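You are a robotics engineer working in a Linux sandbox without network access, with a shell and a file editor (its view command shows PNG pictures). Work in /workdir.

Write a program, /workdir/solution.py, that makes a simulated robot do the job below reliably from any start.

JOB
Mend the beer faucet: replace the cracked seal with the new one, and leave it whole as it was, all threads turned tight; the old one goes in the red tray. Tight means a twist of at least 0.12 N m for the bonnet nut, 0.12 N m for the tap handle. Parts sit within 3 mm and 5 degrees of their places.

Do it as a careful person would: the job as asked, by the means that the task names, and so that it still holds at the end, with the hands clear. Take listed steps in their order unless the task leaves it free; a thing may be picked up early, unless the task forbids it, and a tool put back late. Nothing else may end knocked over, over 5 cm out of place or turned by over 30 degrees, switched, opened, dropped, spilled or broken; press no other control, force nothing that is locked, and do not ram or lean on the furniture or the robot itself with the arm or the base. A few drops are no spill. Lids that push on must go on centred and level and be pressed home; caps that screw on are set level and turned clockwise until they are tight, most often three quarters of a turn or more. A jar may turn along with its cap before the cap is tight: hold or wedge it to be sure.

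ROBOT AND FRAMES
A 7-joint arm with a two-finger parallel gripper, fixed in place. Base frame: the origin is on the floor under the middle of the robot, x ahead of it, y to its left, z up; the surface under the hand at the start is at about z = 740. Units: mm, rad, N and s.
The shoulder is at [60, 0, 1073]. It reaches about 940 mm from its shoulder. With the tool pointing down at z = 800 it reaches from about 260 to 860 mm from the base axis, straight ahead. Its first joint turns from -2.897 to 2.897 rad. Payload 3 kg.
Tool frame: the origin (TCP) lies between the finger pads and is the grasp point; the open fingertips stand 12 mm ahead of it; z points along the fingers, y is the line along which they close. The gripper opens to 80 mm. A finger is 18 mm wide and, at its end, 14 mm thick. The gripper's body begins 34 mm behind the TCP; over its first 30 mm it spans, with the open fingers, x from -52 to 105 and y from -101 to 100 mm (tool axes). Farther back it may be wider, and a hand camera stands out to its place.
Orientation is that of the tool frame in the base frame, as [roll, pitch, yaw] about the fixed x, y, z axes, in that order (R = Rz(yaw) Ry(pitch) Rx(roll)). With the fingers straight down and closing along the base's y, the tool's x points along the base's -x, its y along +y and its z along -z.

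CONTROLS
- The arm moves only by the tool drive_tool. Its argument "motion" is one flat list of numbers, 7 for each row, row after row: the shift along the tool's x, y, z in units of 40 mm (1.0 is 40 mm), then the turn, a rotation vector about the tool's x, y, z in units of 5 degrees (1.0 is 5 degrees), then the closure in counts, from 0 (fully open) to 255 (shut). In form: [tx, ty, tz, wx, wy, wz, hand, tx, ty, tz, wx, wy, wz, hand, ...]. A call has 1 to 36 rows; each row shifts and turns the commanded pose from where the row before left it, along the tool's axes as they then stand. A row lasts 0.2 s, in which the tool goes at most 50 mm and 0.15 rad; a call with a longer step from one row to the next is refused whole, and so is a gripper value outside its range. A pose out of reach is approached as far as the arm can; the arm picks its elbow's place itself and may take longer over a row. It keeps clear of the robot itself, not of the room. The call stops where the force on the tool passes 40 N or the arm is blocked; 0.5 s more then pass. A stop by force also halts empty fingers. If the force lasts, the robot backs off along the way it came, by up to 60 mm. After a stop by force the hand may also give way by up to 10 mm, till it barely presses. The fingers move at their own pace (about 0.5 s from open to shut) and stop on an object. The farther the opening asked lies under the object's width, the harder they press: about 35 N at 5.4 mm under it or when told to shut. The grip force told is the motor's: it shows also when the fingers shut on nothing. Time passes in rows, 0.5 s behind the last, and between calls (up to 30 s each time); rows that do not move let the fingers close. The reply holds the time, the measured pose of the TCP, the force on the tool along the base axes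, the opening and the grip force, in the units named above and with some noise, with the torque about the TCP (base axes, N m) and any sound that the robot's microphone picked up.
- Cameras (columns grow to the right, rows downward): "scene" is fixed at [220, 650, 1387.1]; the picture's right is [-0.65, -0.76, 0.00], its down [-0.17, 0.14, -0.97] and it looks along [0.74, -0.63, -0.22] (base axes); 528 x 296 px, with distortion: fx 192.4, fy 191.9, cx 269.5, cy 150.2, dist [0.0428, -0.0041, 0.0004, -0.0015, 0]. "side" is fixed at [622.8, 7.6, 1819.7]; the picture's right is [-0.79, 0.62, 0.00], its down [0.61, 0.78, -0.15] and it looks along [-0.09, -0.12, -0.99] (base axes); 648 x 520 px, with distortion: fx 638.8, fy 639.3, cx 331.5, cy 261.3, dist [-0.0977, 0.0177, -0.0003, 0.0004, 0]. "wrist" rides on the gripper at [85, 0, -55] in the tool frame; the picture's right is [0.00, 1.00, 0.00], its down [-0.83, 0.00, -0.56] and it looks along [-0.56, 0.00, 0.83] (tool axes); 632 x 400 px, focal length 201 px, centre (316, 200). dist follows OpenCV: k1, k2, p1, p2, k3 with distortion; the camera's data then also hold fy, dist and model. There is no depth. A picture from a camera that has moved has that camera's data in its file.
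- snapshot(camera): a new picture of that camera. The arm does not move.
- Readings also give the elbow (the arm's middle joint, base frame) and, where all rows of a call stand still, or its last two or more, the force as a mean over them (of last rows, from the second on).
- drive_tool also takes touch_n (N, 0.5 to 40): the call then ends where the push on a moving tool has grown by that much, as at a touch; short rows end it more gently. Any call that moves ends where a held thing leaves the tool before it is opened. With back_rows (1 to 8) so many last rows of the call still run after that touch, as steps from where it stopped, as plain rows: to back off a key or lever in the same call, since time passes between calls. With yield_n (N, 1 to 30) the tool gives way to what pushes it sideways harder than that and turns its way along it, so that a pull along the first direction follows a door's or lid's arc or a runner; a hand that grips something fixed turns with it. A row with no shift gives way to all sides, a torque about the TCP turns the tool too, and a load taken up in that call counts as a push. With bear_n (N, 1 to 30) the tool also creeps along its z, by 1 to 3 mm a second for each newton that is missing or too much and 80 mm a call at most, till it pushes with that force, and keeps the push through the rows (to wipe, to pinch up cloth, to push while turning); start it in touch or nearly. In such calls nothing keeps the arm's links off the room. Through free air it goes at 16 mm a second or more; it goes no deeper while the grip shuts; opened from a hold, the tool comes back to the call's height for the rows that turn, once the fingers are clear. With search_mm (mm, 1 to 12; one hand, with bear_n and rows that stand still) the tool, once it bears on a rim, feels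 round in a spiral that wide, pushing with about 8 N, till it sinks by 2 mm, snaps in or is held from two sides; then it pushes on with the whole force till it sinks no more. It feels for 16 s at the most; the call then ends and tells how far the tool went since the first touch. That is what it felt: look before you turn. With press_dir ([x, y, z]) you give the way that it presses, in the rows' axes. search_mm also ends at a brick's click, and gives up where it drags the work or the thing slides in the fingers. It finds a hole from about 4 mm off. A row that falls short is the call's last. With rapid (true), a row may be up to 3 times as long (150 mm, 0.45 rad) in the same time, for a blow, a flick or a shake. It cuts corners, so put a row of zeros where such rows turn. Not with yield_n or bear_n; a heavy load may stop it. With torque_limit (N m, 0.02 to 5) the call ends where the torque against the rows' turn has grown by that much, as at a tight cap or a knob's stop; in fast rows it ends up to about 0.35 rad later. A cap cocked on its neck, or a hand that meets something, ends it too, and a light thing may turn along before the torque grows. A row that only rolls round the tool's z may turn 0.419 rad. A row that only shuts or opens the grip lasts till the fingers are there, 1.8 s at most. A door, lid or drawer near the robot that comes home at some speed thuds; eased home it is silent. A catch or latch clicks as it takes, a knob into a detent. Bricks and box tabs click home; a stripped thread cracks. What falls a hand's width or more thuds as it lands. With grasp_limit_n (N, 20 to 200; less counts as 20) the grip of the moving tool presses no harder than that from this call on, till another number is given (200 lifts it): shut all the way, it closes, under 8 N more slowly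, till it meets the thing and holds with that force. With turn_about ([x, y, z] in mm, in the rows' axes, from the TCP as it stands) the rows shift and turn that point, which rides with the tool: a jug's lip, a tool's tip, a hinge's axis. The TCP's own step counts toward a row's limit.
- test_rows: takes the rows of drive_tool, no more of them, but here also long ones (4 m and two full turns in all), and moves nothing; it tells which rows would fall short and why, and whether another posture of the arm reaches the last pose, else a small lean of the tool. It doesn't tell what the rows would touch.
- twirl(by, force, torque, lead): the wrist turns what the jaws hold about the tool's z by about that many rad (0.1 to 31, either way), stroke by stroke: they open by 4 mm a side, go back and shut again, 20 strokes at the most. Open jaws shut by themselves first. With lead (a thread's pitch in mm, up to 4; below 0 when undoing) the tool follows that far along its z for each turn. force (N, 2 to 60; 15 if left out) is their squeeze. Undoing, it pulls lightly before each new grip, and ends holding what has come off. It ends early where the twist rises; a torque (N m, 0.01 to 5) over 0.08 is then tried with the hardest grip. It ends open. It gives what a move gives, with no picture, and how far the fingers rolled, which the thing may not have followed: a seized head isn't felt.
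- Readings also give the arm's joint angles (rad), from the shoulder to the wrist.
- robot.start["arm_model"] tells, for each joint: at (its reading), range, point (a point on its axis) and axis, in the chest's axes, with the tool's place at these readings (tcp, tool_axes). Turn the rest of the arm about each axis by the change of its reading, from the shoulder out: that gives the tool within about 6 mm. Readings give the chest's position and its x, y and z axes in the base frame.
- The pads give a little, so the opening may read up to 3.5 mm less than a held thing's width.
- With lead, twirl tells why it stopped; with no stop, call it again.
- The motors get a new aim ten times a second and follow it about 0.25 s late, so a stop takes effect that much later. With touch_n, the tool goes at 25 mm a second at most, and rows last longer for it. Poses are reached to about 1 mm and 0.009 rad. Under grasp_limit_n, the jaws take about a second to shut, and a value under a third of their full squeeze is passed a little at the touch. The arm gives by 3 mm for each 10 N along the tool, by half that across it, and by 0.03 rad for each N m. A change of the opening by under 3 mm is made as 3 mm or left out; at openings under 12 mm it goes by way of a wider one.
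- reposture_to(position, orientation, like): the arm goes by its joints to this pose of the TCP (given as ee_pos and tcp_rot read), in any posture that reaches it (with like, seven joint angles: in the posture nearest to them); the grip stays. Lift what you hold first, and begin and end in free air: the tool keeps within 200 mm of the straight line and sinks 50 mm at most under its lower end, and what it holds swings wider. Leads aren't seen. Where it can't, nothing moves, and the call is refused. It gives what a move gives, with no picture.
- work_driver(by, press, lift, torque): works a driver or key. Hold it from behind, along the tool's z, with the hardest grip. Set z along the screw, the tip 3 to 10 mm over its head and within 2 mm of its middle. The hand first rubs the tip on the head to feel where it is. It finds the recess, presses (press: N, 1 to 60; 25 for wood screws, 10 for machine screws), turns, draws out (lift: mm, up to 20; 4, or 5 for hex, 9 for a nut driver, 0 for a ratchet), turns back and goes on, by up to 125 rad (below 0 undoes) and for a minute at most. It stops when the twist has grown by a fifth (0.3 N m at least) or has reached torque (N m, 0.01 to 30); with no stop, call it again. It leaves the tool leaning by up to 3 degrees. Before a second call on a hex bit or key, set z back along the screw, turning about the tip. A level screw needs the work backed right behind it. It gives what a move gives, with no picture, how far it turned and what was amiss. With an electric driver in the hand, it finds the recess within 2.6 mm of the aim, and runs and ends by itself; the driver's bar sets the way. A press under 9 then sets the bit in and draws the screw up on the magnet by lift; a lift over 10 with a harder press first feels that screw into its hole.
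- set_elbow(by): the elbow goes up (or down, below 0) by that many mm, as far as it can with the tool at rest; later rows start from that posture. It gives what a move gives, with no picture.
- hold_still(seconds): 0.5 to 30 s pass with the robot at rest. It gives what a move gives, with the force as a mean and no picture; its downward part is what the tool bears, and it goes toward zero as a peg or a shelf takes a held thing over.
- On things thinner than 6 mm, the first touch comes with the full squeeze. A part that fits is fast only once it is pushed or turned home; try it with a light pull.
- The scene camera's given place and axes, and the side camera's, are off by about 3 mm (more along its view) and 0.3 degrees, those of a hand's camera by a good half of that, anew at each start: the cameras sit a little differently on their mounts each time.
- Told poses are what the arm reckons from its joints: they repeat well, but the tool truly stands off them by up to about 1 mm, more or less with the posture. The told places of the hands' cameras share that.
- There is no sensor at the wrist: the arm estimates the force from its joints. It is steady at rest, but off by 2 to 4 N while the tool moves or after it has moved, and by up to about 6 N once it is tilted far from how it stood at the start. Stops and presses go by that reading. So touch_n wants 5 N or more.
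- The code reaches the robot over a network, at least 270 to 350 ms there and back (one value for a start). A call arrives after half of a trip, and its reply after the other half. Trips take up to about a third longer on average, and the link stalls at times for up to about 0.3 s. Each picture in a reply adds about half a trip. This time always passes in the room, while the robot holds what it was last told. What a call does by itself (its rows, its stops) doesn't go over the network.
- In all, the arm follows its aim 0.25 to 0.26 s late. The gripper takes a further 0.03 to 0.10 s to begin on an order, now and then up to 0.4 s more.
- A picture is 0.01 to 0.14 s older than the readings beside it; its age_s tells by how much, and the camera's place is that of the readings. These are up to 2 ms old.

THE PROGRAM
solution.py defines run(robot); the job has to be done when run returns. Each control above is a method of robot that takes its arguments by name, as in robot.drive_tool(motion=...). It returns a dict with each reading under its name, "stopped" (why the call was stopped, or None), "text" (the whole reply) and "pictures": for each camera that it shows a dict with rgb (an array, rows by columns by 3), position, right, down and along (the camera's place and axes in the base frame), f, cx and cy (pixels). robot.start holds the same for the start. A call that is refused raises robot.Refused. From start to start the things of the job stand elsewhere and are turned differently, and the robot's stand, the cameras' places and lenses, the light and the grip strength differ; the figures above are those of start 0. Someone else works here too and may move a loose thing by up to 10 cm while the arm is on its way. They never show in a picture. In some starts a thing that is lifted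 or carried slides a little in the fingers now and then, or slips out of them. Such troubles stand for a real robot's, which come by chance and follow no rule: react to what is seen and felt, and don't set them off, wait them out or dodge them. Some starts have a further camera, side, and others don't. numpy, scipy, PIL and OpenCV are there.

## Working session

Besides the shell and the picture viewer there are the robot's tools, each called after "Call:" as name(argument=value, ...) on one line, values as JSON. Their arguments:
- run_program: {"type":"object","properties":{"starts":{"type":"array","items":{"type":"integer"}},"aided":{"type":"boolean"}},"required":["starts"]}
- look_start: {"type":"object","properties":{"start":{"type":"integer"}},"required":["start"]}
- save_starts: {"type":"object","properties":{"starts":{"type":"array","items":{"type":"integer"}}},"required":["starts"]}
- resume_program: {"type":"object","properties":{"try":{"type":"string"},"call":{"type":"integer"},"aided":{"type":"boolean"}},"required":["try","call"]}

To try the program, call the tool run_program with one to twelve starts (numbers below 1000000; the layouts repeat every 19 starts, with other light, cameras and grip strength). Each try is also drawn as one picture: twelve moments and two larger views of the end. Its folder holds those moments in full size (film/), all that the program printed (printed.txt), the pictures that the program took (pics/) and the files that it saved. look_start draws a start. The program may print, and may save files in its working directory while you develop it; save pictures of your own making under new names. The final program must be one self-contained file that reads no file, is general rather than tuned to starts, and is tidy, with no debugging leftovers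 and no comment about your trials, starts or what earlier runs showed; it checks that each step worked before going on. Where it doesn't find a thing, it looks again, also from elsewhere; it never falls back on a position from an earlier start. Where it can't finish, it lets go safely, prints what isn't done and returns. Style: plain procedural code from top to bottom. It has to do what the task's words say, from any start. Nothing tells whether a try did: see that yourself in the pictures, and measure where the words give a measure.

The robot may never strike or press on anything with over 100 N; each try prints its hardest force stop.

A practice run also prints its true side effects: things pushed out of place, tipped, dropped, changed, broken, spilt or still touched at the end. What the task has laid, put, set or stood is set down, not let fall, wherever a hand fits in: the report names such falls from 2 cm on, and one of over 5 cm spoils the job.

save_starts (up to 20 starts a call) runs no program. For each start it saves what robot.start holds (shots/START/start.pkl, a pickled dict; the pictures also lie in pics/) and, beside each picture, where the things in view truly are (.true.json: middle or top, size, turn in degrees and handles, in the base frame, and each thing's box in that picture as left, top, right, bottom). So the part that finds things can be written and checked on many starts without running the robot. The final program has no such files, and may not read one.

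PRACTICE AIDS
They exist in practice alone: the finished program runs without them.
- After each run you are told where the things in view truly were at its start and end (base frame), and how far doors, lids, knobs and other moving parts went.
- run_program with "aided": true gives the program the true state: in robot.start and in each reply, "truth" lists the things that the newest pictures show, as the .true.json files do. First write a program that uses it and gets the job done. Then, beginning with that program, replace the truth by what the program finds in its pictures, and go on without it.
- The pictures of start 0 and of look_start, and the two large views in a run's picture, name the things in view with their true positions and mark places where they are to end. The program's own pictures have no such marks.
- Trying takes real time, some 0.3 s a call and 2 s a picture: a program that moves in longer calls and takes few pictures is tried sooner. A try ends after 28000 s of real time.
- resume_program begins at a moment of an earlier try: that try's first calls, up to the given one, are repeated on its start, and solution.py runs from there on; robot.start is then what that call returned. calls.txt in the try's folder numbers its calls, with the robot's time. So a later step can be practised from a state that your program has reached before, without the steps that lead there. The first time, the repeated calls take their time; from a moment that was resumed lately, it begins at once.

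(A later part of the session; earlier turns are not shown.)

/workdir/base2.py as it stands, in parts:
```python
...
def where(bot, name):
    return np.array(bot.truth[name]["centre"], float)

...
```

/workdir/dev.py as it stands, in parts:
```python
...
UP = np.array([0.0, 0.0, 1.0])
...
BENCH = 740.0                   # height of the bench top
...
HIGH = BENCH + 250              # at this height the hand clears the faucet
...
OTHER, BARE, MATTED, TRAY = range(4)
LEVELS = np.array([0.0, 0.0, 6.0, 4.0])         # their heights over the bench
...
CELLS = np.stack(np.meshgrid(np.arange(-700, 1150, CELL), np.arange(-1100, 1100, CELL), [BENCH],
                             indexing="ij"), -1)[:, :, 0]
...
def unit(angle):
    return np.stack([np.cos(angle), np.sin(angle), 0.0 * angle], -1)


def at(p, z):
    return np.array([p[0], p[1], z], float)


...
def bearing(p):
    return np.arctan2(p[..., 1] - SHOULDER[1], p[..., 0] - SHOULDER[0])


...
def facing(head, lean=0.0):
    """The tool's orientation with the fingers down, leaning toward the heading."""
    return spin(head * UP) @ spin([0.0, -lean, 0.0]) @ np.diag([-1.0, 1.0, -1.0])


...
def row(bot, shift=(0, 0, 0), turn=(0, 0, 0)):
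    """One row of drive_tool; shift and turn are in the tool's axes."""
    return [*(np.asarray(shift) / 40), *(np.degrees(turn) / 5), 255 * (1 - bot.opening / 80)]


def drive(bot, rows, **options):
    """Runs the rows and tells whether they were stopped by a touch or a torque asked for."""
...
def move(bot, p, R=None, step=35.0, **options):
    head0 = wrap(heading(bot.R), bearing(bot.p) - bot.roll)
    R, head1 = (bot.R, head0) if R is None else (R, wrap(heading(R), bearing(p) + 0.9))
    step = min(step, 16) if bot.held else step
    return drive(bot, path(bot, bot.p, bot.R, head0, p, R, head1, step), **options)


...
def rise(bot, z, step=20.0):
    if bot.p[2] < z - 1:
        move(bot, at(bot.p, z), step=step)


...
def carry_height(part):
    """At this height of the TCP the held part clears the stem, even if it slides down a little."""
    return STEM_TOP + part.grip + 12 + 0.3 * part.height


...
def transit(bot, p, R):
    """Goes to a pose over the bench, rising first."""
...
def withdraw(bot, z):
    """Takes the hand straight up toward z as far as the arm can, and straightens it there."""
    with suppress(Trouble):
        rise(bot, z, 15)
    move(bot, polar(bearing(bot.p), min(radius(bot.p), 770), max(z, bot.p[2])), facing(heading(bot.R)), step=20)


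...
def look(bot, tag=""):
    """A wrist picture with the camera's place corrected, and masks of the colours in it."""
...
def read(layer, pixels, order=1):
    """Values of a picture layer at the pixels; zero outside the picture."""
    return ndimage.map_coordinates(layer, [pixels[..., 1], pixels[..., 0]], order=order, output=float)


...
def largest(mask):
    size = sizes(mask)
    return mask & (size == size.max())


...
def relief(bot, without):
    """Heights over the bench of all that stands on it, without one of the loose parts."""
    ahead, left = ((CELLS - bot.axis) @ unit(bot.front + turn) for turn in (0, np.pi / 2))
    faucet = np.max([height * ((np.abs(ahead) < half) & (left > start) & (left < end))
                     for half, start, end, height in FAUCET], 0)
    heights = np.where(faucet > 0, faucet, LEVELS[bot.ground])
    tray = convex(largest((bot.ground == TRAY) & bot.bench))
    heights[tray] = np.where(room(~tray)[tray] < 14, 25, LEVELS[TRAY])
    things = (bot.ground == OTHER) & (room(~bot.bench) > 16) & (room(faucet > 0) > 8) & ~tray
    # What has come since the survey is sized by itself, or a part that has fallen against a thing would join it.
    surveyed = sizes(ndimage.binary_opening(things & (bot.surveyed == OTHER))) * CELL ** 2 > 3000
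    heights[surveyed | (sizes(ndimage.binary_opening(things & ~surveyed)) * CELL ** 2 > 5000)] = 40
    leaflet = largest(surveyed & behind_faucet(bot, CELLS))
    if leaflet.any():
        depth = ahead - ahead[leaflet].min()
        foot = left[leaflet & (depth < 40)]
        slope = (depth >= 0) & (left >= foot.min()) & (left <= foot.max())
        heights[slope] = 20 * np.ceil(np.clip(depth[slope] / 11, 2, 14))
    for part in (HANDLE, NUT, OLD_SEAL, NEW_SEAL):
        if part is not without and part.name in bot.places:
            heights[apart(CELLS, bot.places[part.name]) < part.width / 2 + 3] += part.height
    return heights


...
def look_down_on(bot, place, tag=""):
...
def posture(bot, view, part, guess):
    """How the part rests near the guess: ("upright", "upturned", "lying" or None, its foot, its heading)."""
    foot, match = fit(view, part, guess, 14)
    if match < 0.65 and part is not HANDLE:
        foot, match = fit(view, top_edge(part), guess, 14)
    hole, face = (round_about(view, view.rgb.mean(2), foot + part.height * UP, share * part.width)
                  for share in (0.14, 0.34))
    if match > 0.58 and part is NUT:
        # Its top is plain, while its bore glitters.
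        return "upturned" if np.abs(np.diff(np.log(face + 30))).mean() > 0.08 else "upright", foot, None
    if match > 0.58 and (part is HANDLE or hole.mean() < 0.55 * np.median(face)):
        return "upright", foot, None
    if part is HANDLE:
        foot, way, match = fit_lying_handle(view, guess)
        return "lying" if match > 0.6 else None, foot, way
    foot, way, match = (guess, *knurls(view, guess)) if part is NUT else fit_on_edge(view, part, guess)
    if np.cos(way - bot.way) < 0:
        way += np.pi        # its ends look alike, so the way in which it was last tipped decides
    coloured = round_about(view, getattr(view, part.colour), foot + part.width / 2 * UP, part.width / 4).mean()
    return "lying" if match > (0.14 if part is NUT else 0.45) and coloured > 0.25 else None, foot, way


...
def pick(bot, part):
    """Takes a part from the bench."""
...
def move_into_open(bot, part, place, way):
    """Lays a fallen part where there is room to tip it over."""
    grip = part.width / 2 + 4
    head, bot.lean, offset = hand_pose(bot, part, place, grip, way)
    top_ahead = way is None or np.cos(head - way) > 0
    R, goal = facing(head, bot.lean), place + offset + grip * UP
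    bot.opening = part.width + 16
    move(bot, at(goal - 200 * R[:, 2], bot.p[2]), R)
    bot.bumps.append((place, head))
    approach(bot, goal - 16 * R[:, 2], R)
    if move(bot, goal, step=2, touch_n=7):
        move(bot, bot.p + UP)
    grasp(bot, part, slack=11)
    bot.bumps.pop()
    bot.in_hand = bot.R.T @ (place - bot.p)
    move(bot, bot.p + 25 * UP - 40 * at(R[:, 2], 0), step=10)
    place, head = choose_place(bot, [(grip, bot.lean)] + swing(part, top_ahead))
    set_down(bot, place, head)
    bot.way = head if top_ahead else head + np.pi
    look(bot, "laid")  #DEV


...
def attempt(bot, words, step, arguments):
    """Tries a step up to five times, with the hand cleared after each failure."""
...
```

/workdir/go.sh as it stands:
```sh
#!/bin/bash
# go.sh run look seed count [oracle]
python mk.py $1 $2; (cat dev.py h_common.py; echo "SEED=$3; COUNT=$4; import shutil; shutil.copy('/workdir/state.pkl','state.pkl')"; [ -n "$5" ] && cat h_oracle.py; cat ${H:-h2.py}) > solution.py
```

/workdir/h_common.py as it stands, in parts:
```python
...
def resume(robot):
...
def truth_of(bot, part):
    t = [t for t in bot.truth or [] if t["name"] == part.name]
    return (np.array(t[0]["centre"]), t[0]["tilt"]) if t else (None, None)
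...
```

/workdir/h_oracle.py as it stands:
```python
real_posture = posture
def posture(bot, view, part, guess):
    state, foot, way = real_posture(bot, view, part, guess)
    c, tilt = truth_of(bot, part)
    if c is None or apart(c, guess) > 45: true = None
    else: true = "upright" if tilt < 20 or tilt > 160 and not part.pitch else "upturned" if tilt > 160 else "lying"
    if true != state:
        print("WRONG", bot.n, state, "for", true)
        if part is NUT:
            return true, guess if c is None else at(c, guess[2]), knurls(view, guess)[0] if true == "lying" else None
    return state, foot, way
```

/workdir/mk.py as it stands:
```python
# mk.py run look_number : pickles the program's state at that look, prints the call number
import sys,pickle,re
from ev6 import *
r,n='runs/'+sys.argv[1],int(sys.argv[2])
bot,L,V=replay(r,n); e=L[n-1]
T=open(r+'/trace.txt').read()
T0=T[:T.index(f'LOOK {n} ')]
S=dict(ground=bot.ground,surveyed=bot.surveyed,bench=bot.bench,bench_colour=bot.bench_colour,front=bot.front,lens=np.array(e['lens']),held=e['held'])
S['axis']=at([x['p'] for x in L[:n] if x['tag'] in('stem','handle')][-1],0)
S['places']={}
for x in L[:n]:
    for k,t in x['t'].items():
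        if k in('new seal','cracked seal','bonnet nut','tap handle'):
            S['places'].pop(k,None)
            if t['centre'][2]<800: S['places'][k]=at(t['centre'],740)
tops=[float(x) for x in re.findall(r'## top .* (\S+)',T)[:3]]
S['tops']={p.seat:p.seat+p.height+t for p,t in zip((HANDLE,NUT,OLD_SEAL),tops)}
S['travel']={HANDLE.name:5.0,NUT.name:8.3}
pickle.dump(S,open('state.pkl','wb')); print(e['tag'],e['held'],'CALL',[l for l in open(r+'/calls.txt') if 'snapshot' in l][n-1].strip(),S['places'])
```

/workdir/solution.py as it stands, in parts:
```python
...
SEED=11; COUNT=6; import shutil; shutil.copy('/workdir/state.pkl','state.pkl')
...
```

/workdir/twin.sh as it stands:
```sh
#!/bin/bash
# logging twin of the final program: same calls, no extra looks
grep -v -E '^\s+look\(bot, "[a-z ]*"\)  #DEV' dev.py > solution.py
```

```bash
cd /workdir && sed -i 's/(0.14 if part is NUT else 0.45)/(0.14 if part is NUT else 0.38)/' dev.py && ./go.sh 047_start400 13 11 6
```

```text
spot tap handle CALL 96 145.9 s snapshot {'new seal': array([129., 460., 740.])}
```

Call:
resume_program(try="047_start400", call=96, aided=true)

```text
start 400: the program ran to its end; ended at 627 s after 164 calls; force stops 1, the hardest at 40 N; side effects: none; picture: runs/053_start400/film.png
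truly, at the start (base frame, mm): new seal middle [129.0, 460.0, 744.0], turned 71.0 degrees; bonnet nut middle [209.0, 576.0, 857.0], turned -45.0 degrees; tap handle middle [209.0, 576.0, 923.0], turned -45.0 degrees; faucet scrap top [339.0, 389.0, 744.0], turned -45.0 degrees
truly, at the end (base frame, mm): new seal middle [129.0, 460.0, 744.0], turned 71.0 degrees; bonnet nut middle [211.0, 572.0, 857.0], turned -43.0 degrees; tap handle middle [153.0, 639.0, 752.0], turned 115.0 degrees; faucet scrap top [339.0, 389.0, 744.0], turned -45.0 degrees; beer faucet middle [229.0, 555.0, 819.0], turned -43.0 degrees; bar mat middle [46.0, 697.0, 743.0], turned -45.0 degrees; faucet leaflet middle [363.0, 731.0, 873.0], turned -45.0 degrees; red tray middle [339.0, 389.0, 752.0], turned -45.0 degrees; table football ball middle [417.0, 453.0, 761.0], turned -134.0 degrees; odds dish middle [417.0, 453.0, 749.0], turned -44.0 degrees
DROP from [-40.  33. 991.]
  lies at [-67.  49. 764.] 109
The tap handle has fallen over; standing it up.
The tap handle has fallen over; standing it up.
STOP 255.4 stopped in row 1: the force on the tool passed its limit at 40 N (the readings are from after the stop); the commanded pose is now the measured one
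Trying to pick: the arm was stopped: stopped in row 1: the force on the tool passed its limit at 40 N (the readings are from after the stop); the commanded pose is now the measured one.
The tap handle has fallen over; standing it up.
The tap handle has fallen over; standing it up.
The tap handle has fallen over; standing it up.
The tap handle has fallen over; standing it up.
STOP 513.1 stopped in row 4: the held thing left the tool; the commanded pose is now the measured one
Trying to pick: the tap handle slipped out of the fingers.
The tap handle has fallen over; standing it up.
STOP 564.3 stopped in row 9: the held thing left the tool; the commanded pose is now the measured one
Trying to pick: the tap handle slipped out of the fingers.
The tap handle has fallen over; standing it up.
Trying to pick: the hand met something on its way down.
The tap handle has fallen over; standing it up.
Trying to pick: the hand met something on its way down.
GAVE UP
```

```bash
cd /workdir && grep -v '^    t' runs/053_start400/trace.txt | grep -v -E "fit |blob" | cut -c1-170 | head -120
```

```text
  LOOK 1 spot new seal [129.0, 460.0, 744.0] 0; bonnet nut [209.0, 576.0, 857.0] 0; tap handle [102.0, 714.0, 974.0] 0;
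  spot [100. 680. 746.] 0.1
  LOOK 2 check new seal [129.0, 460.0, 744.0] 0; bonnet nut [209.0, 576.0, 857.0] 0; tap handle [125.0, 564.0, 764.0] 109;
  LOOK 3 high new seal [129.0, 460.0, 744.0] 0; bonnet nut [209.0, 576.0, 857.0] 0; tap handle [125.0, 564.0, 764.0] 109;
  LOOK 4 high new seal [129.0, 460.0, 744.0] 0; bonnet nut [209.0, 576.0, 857.0] 0; tap handle [125.0, 564.0, 764.0] 109;
  heading -0.5 0.0 0 13.42
  LOOK 5 hover new seal [129.0, 460.0, 744.0] 0; bonnet nut [209.0, 576.0, 857.0] 0; tap handle [125.0, 564.0, 764.0] 109;
  lying [127.32 571.87 740.  ] 4.02 0.85
  posture lying [127.32 571.87 740.  ] 4.02
  swing -111.03 -0.58 0.43
  heading -0.97 0.0 5 -115.02
  LOOK 6 spot new seal [129.0, 460.0, 744.0] 0; bonnet nut [211.0, 572.0, 857.0] 0; tap handle [102.0, 710.0, 997.0] 109;
  spot [ 96. 680. 746.] 1.6
  set tap handle [ 0.55  0.88 -0.41] True
  LOOK 7 laid new seal [129.0, 460.0, 744.0] 0; bonnet nut [211.0, 572.0, 857.0] 0; tap handle [101.0, 678.0, 757.0] 87;
  LOOK 8 high new seal [129.0, 460.0, 744.0] 0; bonnet nut [211.0, 572.0, 857.0] 0; tap handle [101.0, 678.0, 757.0] 87;
  heading 0.2 0.0 0 23.6
  LOOK 9 hover new seal [129.0, 460.0, 744.0] 0; bonnet nut [211.0, 572.0, 857.0] 0; tap handle [101.0, 678.0, 757.0] 87;
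  lying [124.1  682.58 740.  ] 0.0 1.12
  posture lying [124.1  682.58 740.  ] 0.0
  swing -43.33 1.66 0.43
  heading 1.66 0.0 -25 9.74
## STOP 255.4 stopped in row 1: the force on the tool passed its limit at 40 N (the readings are from after the stop); the commanded pose is now the measured one
## TROUBLE the arm was stopped: stopped in row 1: the force on the tool passed its limit at 40 N (the readings are from after the stop); the commanded pose is now the mea
  LOOK 10 high new seal [129.0, 460.0, 744.0] 0; bonnet nut [211.0, 572.0, 857.0] 0; tap handle [5.0, 671.0, 758.0] 87;
  LOOK 11 high new seal [129.0, 460.0, 744.0] 0; bonnet nut [211.0, 572.0, 857.0] 0; tap handle [5.0, 671.0, 758.0] 87;
  heading -0.0 0.0 0 25.0
  LOOK 12 hover new seal [129.0, 460.0, 744.0] 0; bonnet nut [211.0, 572.0, 857.0] 0; tap handle [5.0, 671.0, 758.0] 87;
  lying [ 21.63 655.7  746.  ] 5.52 1.1
  posture lying [ 21.63 655.7  746.  ] 5.52
  swing -101.01 3.89 -0.77
  heading 0.75 0.0 0 23.5
  LOOK 13 spot new seal [129.0, 460.0, 744.0] 0; bonnet nut [211.0, 572.0, 857.0] 0; tap handle [98.0, 732.0, 986.0] 87;
  spot [ 96. 680. 746.] 1.6
  set tap handle [ 0.27 -0.25 -0.2 ] True
  LOOK 14 laid new seal [129.0, 460.0, 744.0] 0; bonnet nut [211.0, 572.0, 857.0] 0; tap handle [74.0, 679.0, 757.0] 87;
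  LOOK 15 high new seal [129.0, 460.0, 744.0] 0; bonnet nut [211.0, 572.0, 857.0] 0; tap handle [74.0, 679.0, 757.0] 87;
  heading 0.1 0.0 0 24.8
  LOOK 16 hover new seal [129.0, 460.0, 744.0] 0; bonnet nut [211.0, 572.0, 857.0] 0; tap handle [74.0, 679.0, 757.0] 87;
  lying [ 97.68 679.62 746.  ] 0.0 1.22
  posture lying [ 97.68 679.62 746.  ] 0.0
  swing 13.72 1.63 0.43
  heading 1.63 0.0 0 21.75
  LOOK 17 spot new seal [129.0, 460.0, 744.0] 0; bonnet nut [211.0, 572.0, 857.0] 0; tap handle [56.0, 690.0, 986.0] 87;
  spot [ 68. 656. 746.] 1.8
  set tap handle [-0.66 -1.16  0.2 ] True
  LOOK 18 laid new seal [129.0, 460.0, 744.0] 0; bonnet nut [211.0, 572.0, 857.0] 0; tap handle [44.0, 649.0, 757.0] 87;
  LOOK 19 high new seal [129.0, 460.0, 744.0] 0; bonnet nut [211.0, 572.0, 857.0] 0; tap handle [44.0, 649.0, 757.0] 87;
  heading 0.2 0.0 0 24.6
  LOOK 20 hover new seal [129.0, 460.0, 744.0] 0; bonnet nut [211.0, 572.0, 857.0] 0; tap handle [44.0, 649.0, 757.0] 87;
  lying [ 67.19 655.87 746.  ] 0.24 1.25
  posture lying [ 67.19 655.87 746.  ] 0.24
  swing 21.36 1.82 0.43
  heading -1.32 0.0 0 22.36
  LOOK 21 spot new seal [129.0, 460.0, 744.0] 0; bonnet nut [211.0, 572.0, 857.0] 0; tap handle [96.0, 718.0, 985.0] 87;
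  spot [ 88. 700. 746.] 1.5
  set tap handle [-0.55  0.59 -0.2 ] True
  LOOK 22 laid new seal [129.0, 460.0, 744.0] 0; bonnet nut [211.0, 572.0, 857.0] 0; tap handle [112.0, 698.0, 757.0] 87;
  LOOK 23 high new seal [129.0, 460.0, 744.0] 0; bonnet nut [211.0, 572.0, 857.0] 0; tap handle [112.0, 698.0, 757.0] 87;
  heading -0.0 0.0 0 25.0
  LOOK 24 hover new seal [129.0, 460.0, 744.0] 0; bonnet nut [211.0, 572.0, 857.0] 0; tap handle [112.0, 698.0, 757.0] 87;
  lying [ 88.43 701.9  746.  ] 3.0 1.06
  posture lying [ 88.43 701.9  746.  ] 3.0
  swing 14.95 1.47 -0.77
  heading 1.47 0.0 0 22.06
  LOOK 25 spot new seal [129.0, 460.0, 744.0] 0; bonnet nut [211.0, 572.0, 857.0] 0; tap handle [66.0, 649.0, 985.0] 87;
  spot [ 52. 636. 746.] -1.0
## STOP 513.1 stopped in row 4: the held thing left the tool; the commanded pose is now the measured one
## TROUBLE the tap handle slipped out of the fingers
  LOOK 26 high new seal [129.0, 460.0, 744.0] 0; bonnet nut [211.0, 572.0, 857.0] 0; tap handle [57.0, 619.0, 758.0] 87;
  heading 0.5 0.0 0 24.0
  LOOK 27 hover new seal [129.0, 460.0, 744.0] 0; bonnet nut [211.0, 572.0, 857.0] 0; tap handle [57.0, 619.0, 758.0] 87;
  lying [ 60.45 645.83 740.  ] 1.26 1.16
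  posture lying [ 60.45 645.83 740.  ] 1.26
  swing 2.34 2.83 0.43
  heading -0.31 0.0 0 10.69
  LOOK 28 spot new seal [129.0, 460.0, 744.0] 0; bonnet nut [211.0, 572.0, 857.0] 0; tap handle [89.0, 694.0, 986.0] 87;
  spot [ 80. 672. 746.] 1.8
## STOP 564.3 stopped in row 9: the held thing left the tool; the commanded pose is now the measured one
## TROUBLE the tap handle slipped out of the fingers
  LOOK 29 high new seal [129.0, 460.0, 744.0] 0; bonnet nut [211.0, 572.0, 857.0] 0; tap handle [153.0, 639.0, 752.0] 87;
  LOOK 30 high new seal [129.0, 460.0, 744.0] 0; bonnet nut [211.0, 572.0, 857.0] 0; tap handle [153.0, 639.0, 752.0] 87;
  heading 0.3 0.0 0 -47.23
  LOOK 31 hover new seal [129.0, 460.0, 744.0] 0; bonnet nut [211.0, 572.0, 857.0] 0; tap handle [153.0, 639.0, 752.0] 87;
  lying [172.52 657.22 740.  ] 0.66 1.19
  posture lying [172.52 657.22 740.  ] 0.66
  swing -421.53 2.4 0.43
  heading 0.96 0.0 -25 -203.65
## TROUBLE the hand met something on its way down
  LOOK 32 high new seal [129.0, 460.0, 744.0] 0; bonnet nut [211.0, 572.0, 857.0] 0; tap handle [153.0, 639.0, 752.0] 87;
  heading 0.3 0.0 0 -47.23
  LOOK 33 hover new seal [129.0, 460.0, 744.0] 0; bonnet nut [211.0, 572.0, 857.0] 0; tap handle [153.0, 639.0, 752.0] 87;
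  lying [172.5  658.34 740.  ] 0.66 1.17
  posture lying [172.5  658.34 740.  ] 0.66
  swing -421.53 2.4 0.43
  heading 0.96 0.0 -48 -221.45
## TROUBLE the hand met something on its way down
```

View /workdir/runs/053_start400/film.png

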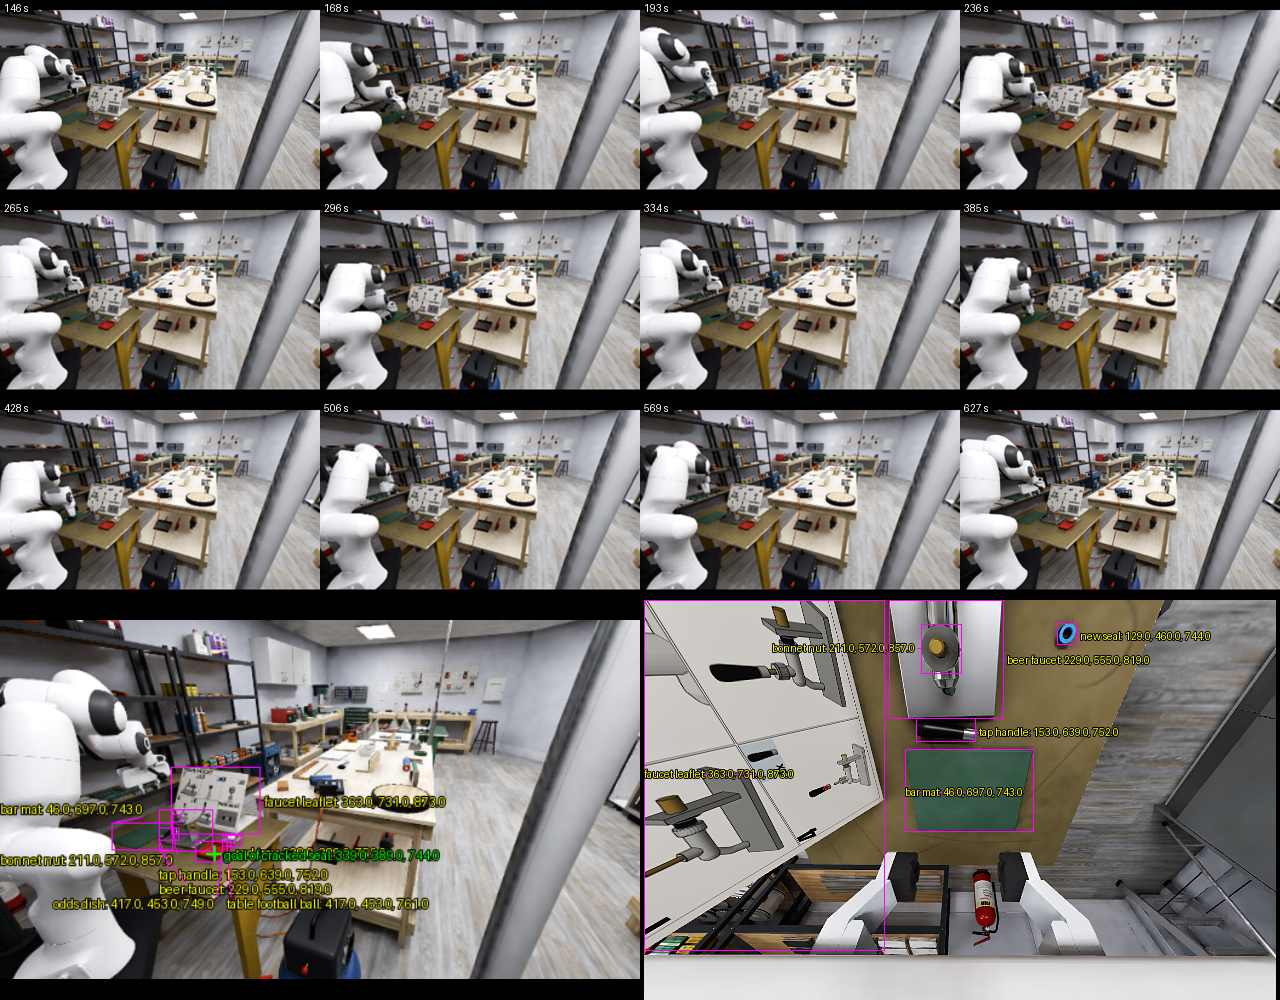

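```bash
cd /workdir && awk '/LOOK 9 hover/,/LOOK 10 /' runs/053_start400/trace.txt | grep -v "fit " | cut -c1-190; awk '/LOOK 25 spot/,/LOOK 26 /' runs/053_start400/trace.txt | grep -v "fit " | cut -c1-190;  awk '/LOOK 24 hover/,/LOOK 25 /' runs/053_start400/trace.txt | grep -v "fit " | cut -c1-190
```

```text
  LOOK 9 hover new seal [129.0, 460.0, 744.0] 0; bonnet nut [211.0, 572.0, 857.0] 0; tap handle [101.0, 678.0, 757.0] 87;
  lying [124.1  682.58 740.  ] 0.0 1.12
  posture lying [124.1  682.58 740.  ] 0.0
    t238.6 p[107.0, 670.2, 990.9] r[-3.136, 0.002, -1.443] F[1.4, 2.2, 2.0] Tz0.1 w47.7 q7 -0.143 
  swing -43.33 1.66 0.43
  heading 1.66 0.0 -25 9.74
    t242.1 p[99.1, 682.6, 991.3] r[-3.141, 0.0, 0.007] F[2.3, 0.9, 0.2] Tz0.06 w41.5 q7 -1.513 
    t251.7 p[98.1, 683.3, 773.0] r[3.142, 0.0, -0.007] F[0.2, 2.3, 1.0] Tz0.09 w41.5 q7 -1.431 
    t254.3 p[98.9, 683.0, 758.8] r[-3.14, 0.0, -0.007] F[1.5, 3.3, 5.5] Tz0.13 w41.5 q7 -1.44 
    t255.4 p[99.0, 682.7, 758.9] r[3.14, 0.002, -0.007] F[0.2, 2.7, 3.3] Tz-0.01 w36.3 q7 -1.44 stopped in row 1: the force on the tool passed its limit at 40 N (the readings are from after 
## STOP 255.4 stopped in row 1: the force on the tool passed its limit at 40 N (the readings are from after the stop); the commanded pose is now the measured one
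## TROUBLE the arm was stopped: stopped in row 1: the force on the tool passed its limit at 40 N (the readings are from after the stop); the commanded pose is now the measured one
    t256.6 p[99.0, 682.5, 758.9] r[3.14, 0.0, -0.007] F[0.3, 2.0, 2.3] Tz0.0 w52.4 q7 -1.44 
    t260.7 p[99.2, 682.6, 990.0] r[3.14, 0.0, -0.007] F[-0.7, -0.1, 2.0] Tz-0.02 w52.4 q7 -1.496 
    t261.8 p[98.9, 682.8, 989.7] r[3.14, 0.0, -0.007] F[-0.8, 0.0, 2.0] Tz-0.02 w52.4 q7 -1.496 
    t265.0 p[106.1, 670.5, 989.6] r[3.14, 0.009, -1.641] F[-1.1, -0.6, 0.3] Tz-0.04 w80.0 q7 0.04 
  LOOK 10 high new seal [129.0, 460.0, 744.0] 0; bonnet nut [211.0, 572.0, 857.0] 0; tap handle [5.0, 671.0, 758.0] 87;
  LOOK 25 spot new seal [129.0, 460.0, 744.0] 0; bonnet nut [211.0, 572.0, 857.0] 0; tap handle [66.0, 649.0, 985.0] 87;
  spot [ 52. 636. 746.] -1.0
    t513.1 p[57.5, 654.2, 990.7] r[3.14, 0.002, -2.082] F[0.7, 0.4, 2.1] Tz0.02 w0.0 q7 0.572 stopped in row 4: the held thing left the tool; the commanded pose is now the measured one heard
## STOP 513.1 stopped in row 4: the held thing left the tool; the commanded pose is now the measured one
## TROUBLE the tap handle slipped out of the fingers
    t514.1 p[57.7, 654.4, 990.7] r[3.14, 0.0, -2.081] F[1.4, 0.6, 1.9] Tz0.01 w0.0 q7 0.569 
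    t515.8 p[57.2, 653.5, 990.0] r[3.141, 0.0, -1.564] F[0.4, 0.3, 3.3] Tz0.01 w80.0 q7 0.08 
  LOOK 26 high new seal [129.0, 460.0, 744.0] 0; bonnet nut [211.0, 572.0, 857.0] 0; tap handle [57.0, 619.0, 758.0] 87;
  LOOK 24 hover new seal [129.0, 460.0, 744.0] 0; bonnet nut [211.0, 572.0, 857.0] 0; tap handle [112.0, 698.0, 757.0] 87;
  lying [ 88.43 701.9  746.  ] 3.0 1.06
  posture lying [ 88.43 701.9  746.  ] 3.0
    t483.3 p[96.9, 690.5, 989.2] r[3.137, 0.0, -1.624] F[1.3, 0.1, 2.4] Tz0.06 w48.0 q7 0.077 
  swing 14.95 1.47 -0.77
  heading 1.47 0.0 0 22.06
    t486.9 p[88.9, 702.7, 990.2] r[-3.14, -0.003, -0.145] F[-0.3, 1.5, 1.1] Tz-0.04 w41.9 q7 -1.309 
    t496.2 p[87.3, 702.0, 778.4] r[-3.14, -0.002, -0.14] F[-0.5, 2.2, 3.1] Tz0.07 w41.9 q7 -1.234 
    t498.6 p[88.3, 701.8, 763.6] r[-3.14, -0.002, -0.141] F[-0.7, -0.1, 0.4] Tz0.07 w41.9 q7 -1.241 
    t499.8 p[88.8, 701.5, 763.7] r[-3.138, 0.004, -0.14] F[-1.3, 1.8, 3.4] Tz-0.01 w24.8 q7 -1.244 
    t501.4 p[88.9, 701.7, 788.0] r[-3.14, 0.004, -0.14] F[0.5, 1.6, -1.2] Tz-0.03 w24.8 q7 -1.25 
    t506.2 p[87.4, 701.6, 990.3] r[-3.138, 0.004, -0.14] F[1.9, 0.9, 0.9] Tz-0.02 w24.8 q7 -1.307 
    t509.1 p[64.9, 673.4, 990.9] r[-3.141, -0.002, -1.574] F[0.4, 2.5, 1.7] Tz0.12 w24.8 q7 0.079 
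  LOOK 25 spot new seal [129.0, 460.0, 744.0] 0; bonnet nut [211.0, 572.0, 857.0] 0; tap handle [66.0, 649.0, 985.0] 87;
```

```bash
cd /workdir && python3 - <<'E'
s=open('dev.py').read()
s=s.replace("heights = np.where(faucet > 0, faucet, LEVELS[bot.ground])","heights = np.where(faucet > 0, faucet, LEVELS[np.where(bot.ground == OTHER, bot.surveyed, bot.ground)])")
s=s.replace("""    if move(bot, goal, step=2, touch_n=7):
        move(bot, bot.p + UP)""","""    if move(bot, goal, step=2, touch_n=6) or bot.p[2] > goal[2] + 1.5:
        move(bot, bot.p + 2 * UP)""")
open('dev.py','w').write(s)
E
./go.sh 047_start400 13 11 6
```

```text
spot tap handle CALL 96 145.9 s snapshot {'new seal': array([129., 460., 740.])}
```

Call:
resume_program(try="047_start400", call=96, aided=true)

```text
start 400: the program ran to its end; ended at 313 s after 87 calls; force stops 0; side effects: none; picture: runs/054_start400/film.png
truly, at the start (base frame, mm): new seal middle [129.0, 460.0, 744.0], turned 71.0 degrees; bonnet nut middle [209.0, 576.0, 857.0], turned -45.0 degrees; tap handle middle [209.0, 576.0, 923.0], turned -45.0 degrees; faucet scrap top [339.0, 389.0, 744.0], turned -45.0 degrees
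truly, at the end (base frame, mm): new seal middle [129.0, 460.0, 744.0], turned 71.0 degrees; bonnet nut middle [209.0, 576.0, 857.0], turned -45.0 degrees; tap handle middle [163.0, 611.0, 796.0], turned -132.0 degrees; faucet scrap top [339.0, 389.0, 744.0], turned -45.0 degrees; beer faucet middle [226.0, 559.0, 819.0], turned -45.0 degrees; faucet leaflet middle [363.0, 731.0, 873.0], turned -45.0 degrees; bar mat middle [46.0, 697.0, 743.0], turned -45.0 degrees; red tray middle [339.0, 389.0, 752.0], turned -45.0 degrees; table football ball middle [417.0, 453.0, 761.0], turned -134.0 degrees; odds dish middle [417.0, 453.0, 749.0], turned -44.0 degrees
DROP from [-40.  32. 990.]
  lies at [ -7.  56. 796.] 0
Trying to pick: the tap handle was not found.
Trying to pick: the tap handle was not found.
Trying to pick: the tap handle was not found.
Trying to pick: the tap handle was not found.
Trying to pick: the tap handle was not found.
GAVE UP
```

```bash
cd /workdir && cat > h5.py <<'E'
def run(robot):
    bot = resume(robot); part = bot.held; rng = np.random.default_rng(SEED)
    F = unit(bot.front); Lf = unit(bot.front + np.pi / 2)
    fr = lambda b: np.round([(b - bot.axis) @ F, (b - bot.axis) @ Lf, b[2]])
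    for k in range(COUNT):
        rise(bot, carry_height(part))
        mat = CELLS[largest((bot.surveyed == MATTED) & bot.bench)].mean(0)
        p = at(mat + rng.uniform(-45, 10) * F + rng.uniform(-10, 40) * Lf, carry_height(part))
        transit(bot, p, facing(bearing(p)))
        with suppress(Trouble): move(bot, at(p, BENCH + part.grip + 40), facing(bearing(p) + rng.uniform(-1, 1), rng.uniform(0.35, 0.42) * rng.choice([-1, 1])))
        bot.held, bot.in_hand, bot.opening = None, None, 60
        with suppress(Trouble): drive(bot, [row(bot, [rng.normal(0, 2), rng.normal(0, 2), -3], rng.normal(0, 0.03, 3))] * 3)
        bot.places[part.name] = at(bot.p, BENCH)
        withdraw(bot, HIGH)
        bot.robot.hold_still(seconds=5)
        look_down_on(bot, p - 60 * F, "check")
        c, tilt = truth_of(bot, part)
        print("DROP", fr(p), "lies at", c is not None and fr(c), tilt)
        if not attempt(bot, "pick", lambda bot, part: pick(bot, part), (part,)):
            print("GAVE UP"); return
        look(bot, "check"); c, tilt = truth_of(bot, part)
        print("  in hand", np.round(bot.R.T @ (c - part.height / 2 * UP - bot.p) - bot.in_hand, 1), tilt, "lean", bot.lean)
E
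H=h5.py ./go.sh 047_start404 13 5 6
```

```text
spot tap handle CALL 87 137.8 s snapshot {'new seal': array([437., 537., 740.])}
```

Call:
resume_program(try="047_start404", call=87, aided=true)

```text
start 404: the program ran to its end; ended at 1162 s after 436 calls; force stops 0; side effects: faucet handle is still touched; picture: runs/055_start404/film.png
truly, at the start (base frame, mm): new seal middle [437.0, 537.0, 750.0], turned 169.0 degrees; bonnet nut middle [555.0, 310.0, 857.0], turned -90.0 degrees; tap handle middle [555.0, 310.0, 923.0], turned -90.0 degrees; faucet scrap top [515.0, 85.0, 744.0], turned -90.0 degrees
truly, at the end (base frame, mm): new seal middle [441.0, 515.0, 750.0], turned 171.0 degrees; bonnet nut middle [555.0, 310.0, 857.0], turned -90.0 degrees; tap handle middle [475.0, 570.0, 812.0], turned 94.0 degrees; faucet scrap top [515.0, 85.0, 744.0], turned -90.0 degrees; bar mat middle [458.0, 516.0, 743.0], turned -79.0 degrees; beer faucet middle [555.0, 285.0, 819.0], turned -90.0 degrees; faucet leaflet middle [762.0, 370.0, 873.0], turned -91.0 degrees
DROP [-110.  237.  991.] lies at [-48. 202. 758.] 87
The tap handle has fallen over; standing it up.
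The tap handle has fallen over; standing it up.
  in hand [ 0.5  0.  -0.8] 0 lean 0.0
DROP [-118.  208.  991.] lies at [-94. 219. 758.] 87
The tap handle has fallen over; standing it up.
The tap handle has fallen over; standing it up.
  in hand [-0.7 -0.  -0.3] 0 lean 0.0
DROP [-151.  224.  991.] lies at [-127.  243.  758.] 87
The tap handle has fallen over; standing it up.
The tap handle has fallen over; standing it up.
Trying to pick: the hand met something on its way down.
The tap handle has fallen over; standing it up.
The tap handle has fallen over; standing it up.
  in hand [-0.3 -0.   0. ] 0 lean 0.0
DROP [-153.  232.  991.] lies at [-125.  240.  758.] 87
The tap handle has fallen over; standing it up.
The tap handle has fallen over; standing it up.
  in hand [-1.1  0.  -0.4] 0 lean 0.0
DROP [-146.  231.  991.] lies at [-165.  208.  758.] 87
The tap handle has fallen over; standing it up.
  in hand [-0.   0.7  0.1] 0 lean 0.0
DROP [-153.  243.  991.] lies at [-124.  247.  758.] 87
The tap handle has fallen over; standing it up.
  in hand [-0.9 -0.   0.2] 0 lean 0.0
```

```bash
cd /workdir && grep -n -B14 -A4 "TROUBLE" runs/055_start404/trace.txt | grep -v "fit " | cut -c1-200; grep -E "swing|LOOK.*(tipped|leaned|laid)" runs/055_start404/trace.txt | cut -c1-170
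```

```text
233-  blob tap handle [395.99 278.33 789.2 ] 1236.02 0.91
234-  heading -0.0 0.0 0 25.0
235-    t573.9 p[396.2, 278.7, 989.6] r[-3.138, 0.002, -2.447] F[1.1, -0.4, -0.5] Tz-0.19 w48.1 q7 -0.517 
236-    t580.1 p[395.1, 277.0, 853.6] r[3.14, -0.005, -2.447] F[-0.1, 0.6, 1.4] Tz-0.04 w48.1 q7 -0.599 
237-  LOOK 40 hover new seal [440.0, 530.0, 750.0] 0; bonnet nut [555.0, 310.0, 857.0] 0; tap handle [402.0, 277.0, 751.0] 87;
239-  lying [418.49 299.33 740.  ] 0.9 1.3
240-  posture lying [418.49 299.33 740.  ] 0.9
241-    t583.1 p[395.6, 279.1, 990.4] r[3.139, -0.003, -2.447] F[-0.4, -0.8, -0.6] Tz-0.08 w48.1 q7 -0.492 
242-  swing 12.24 0.2 -0.77
243-    t584.8 p[419.2, 299.4, 990.5] r[3.14, -0.007, -2.246] F[0.8, -1.8, -0.6] Tz-0.09 w51.0 q7 -0.614 
244-    t592.1 p[419.0, 299.6, 829.8] r[-3.14, 0.0, -2.241] F[0.7, 0.0, 0.2] Tz-0.04 w51.0 q7 -0.787 
245-    t594.9 p[418.3, 299.7, 790.3] r[-3.126, -0.667, -2.242] F[0.1, 0.2, -2.0] Tz-0.17 w51.0 q7 -0.543 stopped in row 6: the force on the tool changed by as much as was asked; the commanded pose no
246-    t596.1 p[419.1, 299.0, 830.0] r[3.14, -0.661, -2.24] F[0.0, -0.5, -0.9] Tz-0.06 w51.0 q7 -0.541 
247:## TROUBLE the hand met something on its way down
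248-    t597.4 p[419.5, 298.9, 830.0] r[3.14, -0.663, -2.241] F[0.5, -0.9, -0.2] Tz-0.14 w67.0 q7 -0.541 
249-    t600.5 p[419.7, 299.4, 991.2] r[3.141, -0.662, -2.241] F[0.7, 0.0, -1.3] Tz-0.19 w67.0 q7 -0.466 
250-    t602.5 p[419.4, 299.6, 990.1] r[-3.14, -0.004, -2.238] F[0.4, -0.4, -0.9] Tz-0.09 w67.0 q7 -0.503 
251-    t603.7 p[397.1, 278.5, 991.0] r[3.14, 0.007, -2.459] F[1.4, 0.3, -0.9] Tz-0.06 w80.0 q7 -0.469 
  swing -183.23 3.6 -0.77
  LOOK 6 laid new seal [437.0, 537.0, 750.0] 0; bonnet nut [555.0, 310.0, 857.0] 0; tap handle [419.0, 386.0, 751.0] 87;
  swing 14.49 2.76 0.43
  LOOK 9 leaned new seal [437.0, 535.0, 750.0] 0; bonnet nut [555.0, 310.0, 857.0] 0; tap handle [418.0, 387.0, 751.0] 87;
  LOOK 11 tipped new seal [437.0, 535.0, 750.0] 0; bonnet nut [555.0, 310.0, 857.0] 0; tap handle [455.0, 401.0, 781.0] 0;
  swing -65.82 3.07 0.43
  LOOK 22 laid new seal [437.0, 535.0, 750.0] 0; bonnet nut [555.0, 310.0, 857.0] 0; tap handle [398.0, 326.0, 751.0] 87;
  swing 23.98 0.01 -0.77
  LOOK 25 leaned new seal [437.0, 535.0, 750.0] 0; bonnet nut [555.0, 310.0, 857.0] 0; tap handle [396.0, 326.0, 751.0] 87;
  LOOK 27 tipped new seal [437.0, 535.0, 750.0] 0; bonnet nut [555.0, 310.0, 857.0] 0; tap handle [424.0, 352.0, 781.0] 0;
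  swing -43.12 2.72 0.43
  LOOK 38 laid new seal [440.0, 530.0, 750.0] 0; bonnet nut [555.0, 310.0, 857.0] 0; tap handle [402.0, 277.0, 751.0] 87;
  swing 12.24 0.2 -0.77
  swing -107.76 0.2 -0.77
  LOOK 44 laid new seal [440.0, 530.0, 750.0] 0; bonnet nut [555.0, 310.0, 857.0] 0; tap handle [417.0, 354.0, 751.0] 87;
  swing 18.98 0.51 -0.77
  LOOK 47 leaned new seal [440.0, 530.0, 750.0] 0; bonnet nut [555.0, 310.0, 857.0] 0; tap handle [417.0, 354.0, 752.0] 87;
  LOOK 49 tipped new seal [440.0, 530.0, 750.0] 0; bonnet nut [555.0, 310.0, 857.0] 0; tap handle [426.0, 392.0, 781.0] 0;
  swing 19.49 2.26 0.43
  LOOK 67 laid new seal [441.0, 515.0, 750.0] 0; bonnet nut [555.0, 310.0, 857.0] 0; tap handle [412.0, 351.0, 752.0] 87;
  swing 14.18 2.91 0.43
  LOOK 70 leaned new seal [441.0, 515.0, 750.0] 0; bonnet nut [555.0, 310.0, 857.0] 0; tap handle [411.0, 352.0, 752.0] 87;
  LOOK 72 tipped new seal [441.0, 515.0, 750.0] 0; bonnet nut [555.0, 310.0, 857.0] 0; tap handle [444.0, 369.0, 781.0] 0;
  swing 19.1 2.95 -0.77
  LOOK 83 leaned new seal [441.0, 515.0, 750.0] 0; bonnet nut [555.0, 310.0, 857.0] 0; tap handle [396.0, 526.0, 757.0] 87;
  LOOK 85 tipped new seal [441.0, 515.0, 750.0] 0; bonnet nut [555.0, 310.0, 857.0] 0; tap handle [378.0, 505.0, 787.0] 0;
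  swing 8.75 2.37 0.43
  LOOK 94 leaned new seal [441.0, 515.0, 750.0] 0; bonnet nut [555.0, 310.0, 857.0] 0; tap handle [441.0, 564.0, 758.0] 86;
  LOOK 96 tipped new seal [441.0, 515.0, 750.0] 0; bonnet nut [555.0, 310.0, 857.0] 0; tap handle [475.0, 570.0, 787.0] 0;
```

```bash
cd /workdir && awk '/LOOK 58 /,/LOOK 67 /' runs/055_start404/trace.txt | grep -v -E "fit |blob" | cut -c1-170 | tail -42
```

```text
  LOOK 58 high new seal [441.0, 515.0, 750.0] 0; bonnet nut [555.0, 310.0, 857.0] 0; tap handle [440.0, 556.0, 758.0] 87;
    t774.9 p[420.4, 523.0, 989.2] r[3.14, -0.003, -2.171] F[0.2, -1.0, -0.2] Tz0.02 w79.5 q7 -0.056 
  LOOK 59 high new seal [441.0, 515.0, 750.0] 0; bonnet nut [555.0, 310.0, 857.0] 0; tap handle [440.0, 556.0, 758.0] 87;
    t777.7 p[507.0, 473.0, 990.6] r[-3.141, -0.002, -2.33] F[0.5, -1.2, -0.8] Tz-0.17 w79.5 q7 -0.08 
  LOOK 60 high new seal [441.0, 515.0, 750.0] 0; bonnet nut [555.0, 310.0, 857.0] 0; tap handle [440.0, 556.0, 758.0] 87;
    t782.3 p[493.3, 152.3, 989.3] r[3.141, 0.004, -2.803] F[1.6, -1.4, -0.3] Tz-0.1 w79.5 q7 0.093 
  LOOK 61 high new seal [441.0, 515.0, 750.0] 0; bonnet nut [555.0, 310.0, 857.0] 0; tap handle [440.0, 556.0, 758.0] 87;
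    t787.1 p[436.0, 506.8, 988.9] r[-3.135, -0.007, -2.213] F[0.0, -2.3, -0.9] Tz-0.15 w79.5 q7 -0.052 
  LOOK 62 high new seal [441.0, 515.0, 750.0] 0; bonnet nut [555.0, 310.0, 857.0] 0; tap handle [440.0, 556.0, 758.0] 87;
    t789.3 p[436.1, 506.6, 990.6] r[-3.137, -0.004, -2.213] F[-0.3, -1.3, -1.2] Tz-0.14 w79.5 q7 -0.054 
    t790.9 p[493.5, 611.4, 990.9] r[3.137, 0.002, -2.18] F[-0.3, -2.0, -0.3] Tz-0.19 w79.5 q7 -0.07 
  LOOK 63 high new seal [441.0, 515.0, 750.0] 0; bonnet nut [555.0, 310.0, 857.0] 0; tap handle [440.0, 556.0, 758.0] 87;
    t793.9 p[442.7, 558.3, 989.5] r[-3.136, 0.004, -2.18] F[0.6, 0.3, -1.0] Tz-0.06 w79.5 q7 -0.061 
  LOOK 64 high new seal [441.0, 515.0, 750.0] 0; bonnet nut [555.0, 310.0, 857.0] 0; tap handle [440.0, 556.0, 758.0] 87;
  heading -0.0 0.0 0 25.0
    t797.1 p[439.7, 552.3, 989.0] r[3.138, -0.002, -2.171] F[-0.6, -0.8, -0.7] Tz-0.22 w47.6 q7 -0.077 
    t803.0 p[439.0, 552.0, 859.6] r[3.138, -0.002, -2.171] F[-0.7, -1.2, 0.3] Tz-0.1 w47.6 q7 -0.096 
  LOOK 65 hover new seal [441.0, 515.0, 750.0] 0; bonnet nut [555.0, 310.0, 857.0] 0; tap handle [440.0, 556.0, 758.0] 87;
  lying [464.72 559.68 746.  ] 0.06 1.19
  posture lying [464.72 559.68 746.  ] 0.06
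    t806.1 p[438.1, 552.0, 990.1] r[3.138, 0.0, -2.171] F[0.2, -0.2, -1.2] Tz-0.08 w47.6 q7 -0.072 
  swing 19.49 2.26 0.43
  heading 2.26 0.12 0 14.49
    t810.9 p[489.6, 561.4, 989.9] r[-3.14, 0.12, 0.063] F[-0.1, -0.2, -0.3] Tz-0.15 w41.5 q7 -2.293 
    t820.2 p[466.9, 559.2, 779.0] r[-3.14, 0.119, 0.057] F[0.1, -0.9, 0.8] Tz-0.03 w41.5 q7 -2.279 
    t822.9 p[465.0, 559.8, 763.6] r[-3.14, 0.119, 0.057] F[0.8, -0.9, 1.1] Tz-0.06 w41.5 q7 -2.293 
    t824.1 p[465.1, 559.6, 763.8] r[3.136, 0.122, 0.057] F[1.0, -0.6, 0.9] Tz-0.04 w24.9 q7 -2.29 
    t825.5 p[469.8, 560.0, 788.4] r[3.136, 0.122, 0.057] F[0.0, -1.1, -2.8] Tz-0.17 w24.9 q7 -2.29 
    t830.7 p[468.7, 559.3, 990.2] r[3.136, 0.12, 0.056] F[0.0, -0.9, -2.4] Tz-0.19 w24.9 q7 -2.276 
    t835.2 p[445.6, 377.6, 990.5] r[-3.138, 0.0, -2.36] F[0.8, -0.9, -1.7] Tz-0.02 w24.9 q7 -0.012 
  LOOK 66 spot new seal [441.0, 515.0, 750.0] 0; bonnet nut [555.0, 310.0, 857.0] 0; tap handle [463.0, 396.0, 981.0] 80;
  spot [432. 364. 740.] 2.9
    t842.4 p[432.2, 363.9, 990.1] r[-3.141, 0.121, 0.525] F[0.0, -0.5, -2.0] Tz-0.05 w24.9 q7 -2.922 
    t850.7 p[432.5, 364.8, 802.3] r[-3.14, 0.119, 0.534] F[-0.1, -0.3, -1.3] Tz0.0 w24.9 q7 -2.944 
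    t858.3 p[433.5, 365.8, 757.6] r[-3.14, 0.119, 0.534] F[-0.4, 0.6, 0.4] Tz-0.1 w24.9 q7 -2.941 stopped in row 34: the force on the tool changed by as much as was asked
  set tap handle [ 1.11  1.8  -0.2 ] True
    t859.6 p[433.5, 365.7, 757.6] r[-3.14, 0.119, 0.534] F[-0.4, 0.7, -0.3] Tz-0.1 w45.8 q7 -2.941 
  LOOK 67 laid new seal [441.0, 515.0, 750.0] 0; bonnet nut [555.0, 310.0, 857.0] 0; tap handle [412.0, 351.0, 752.0] 87;
```

```bash
cd /workdir && cp dev.py dev_v7.py && rm -f trace.txt log.jsonl && ./twin.sh && python3 -c "import ast;ast.parse(open('solution.py').read())"
```

```text
(no output)
```

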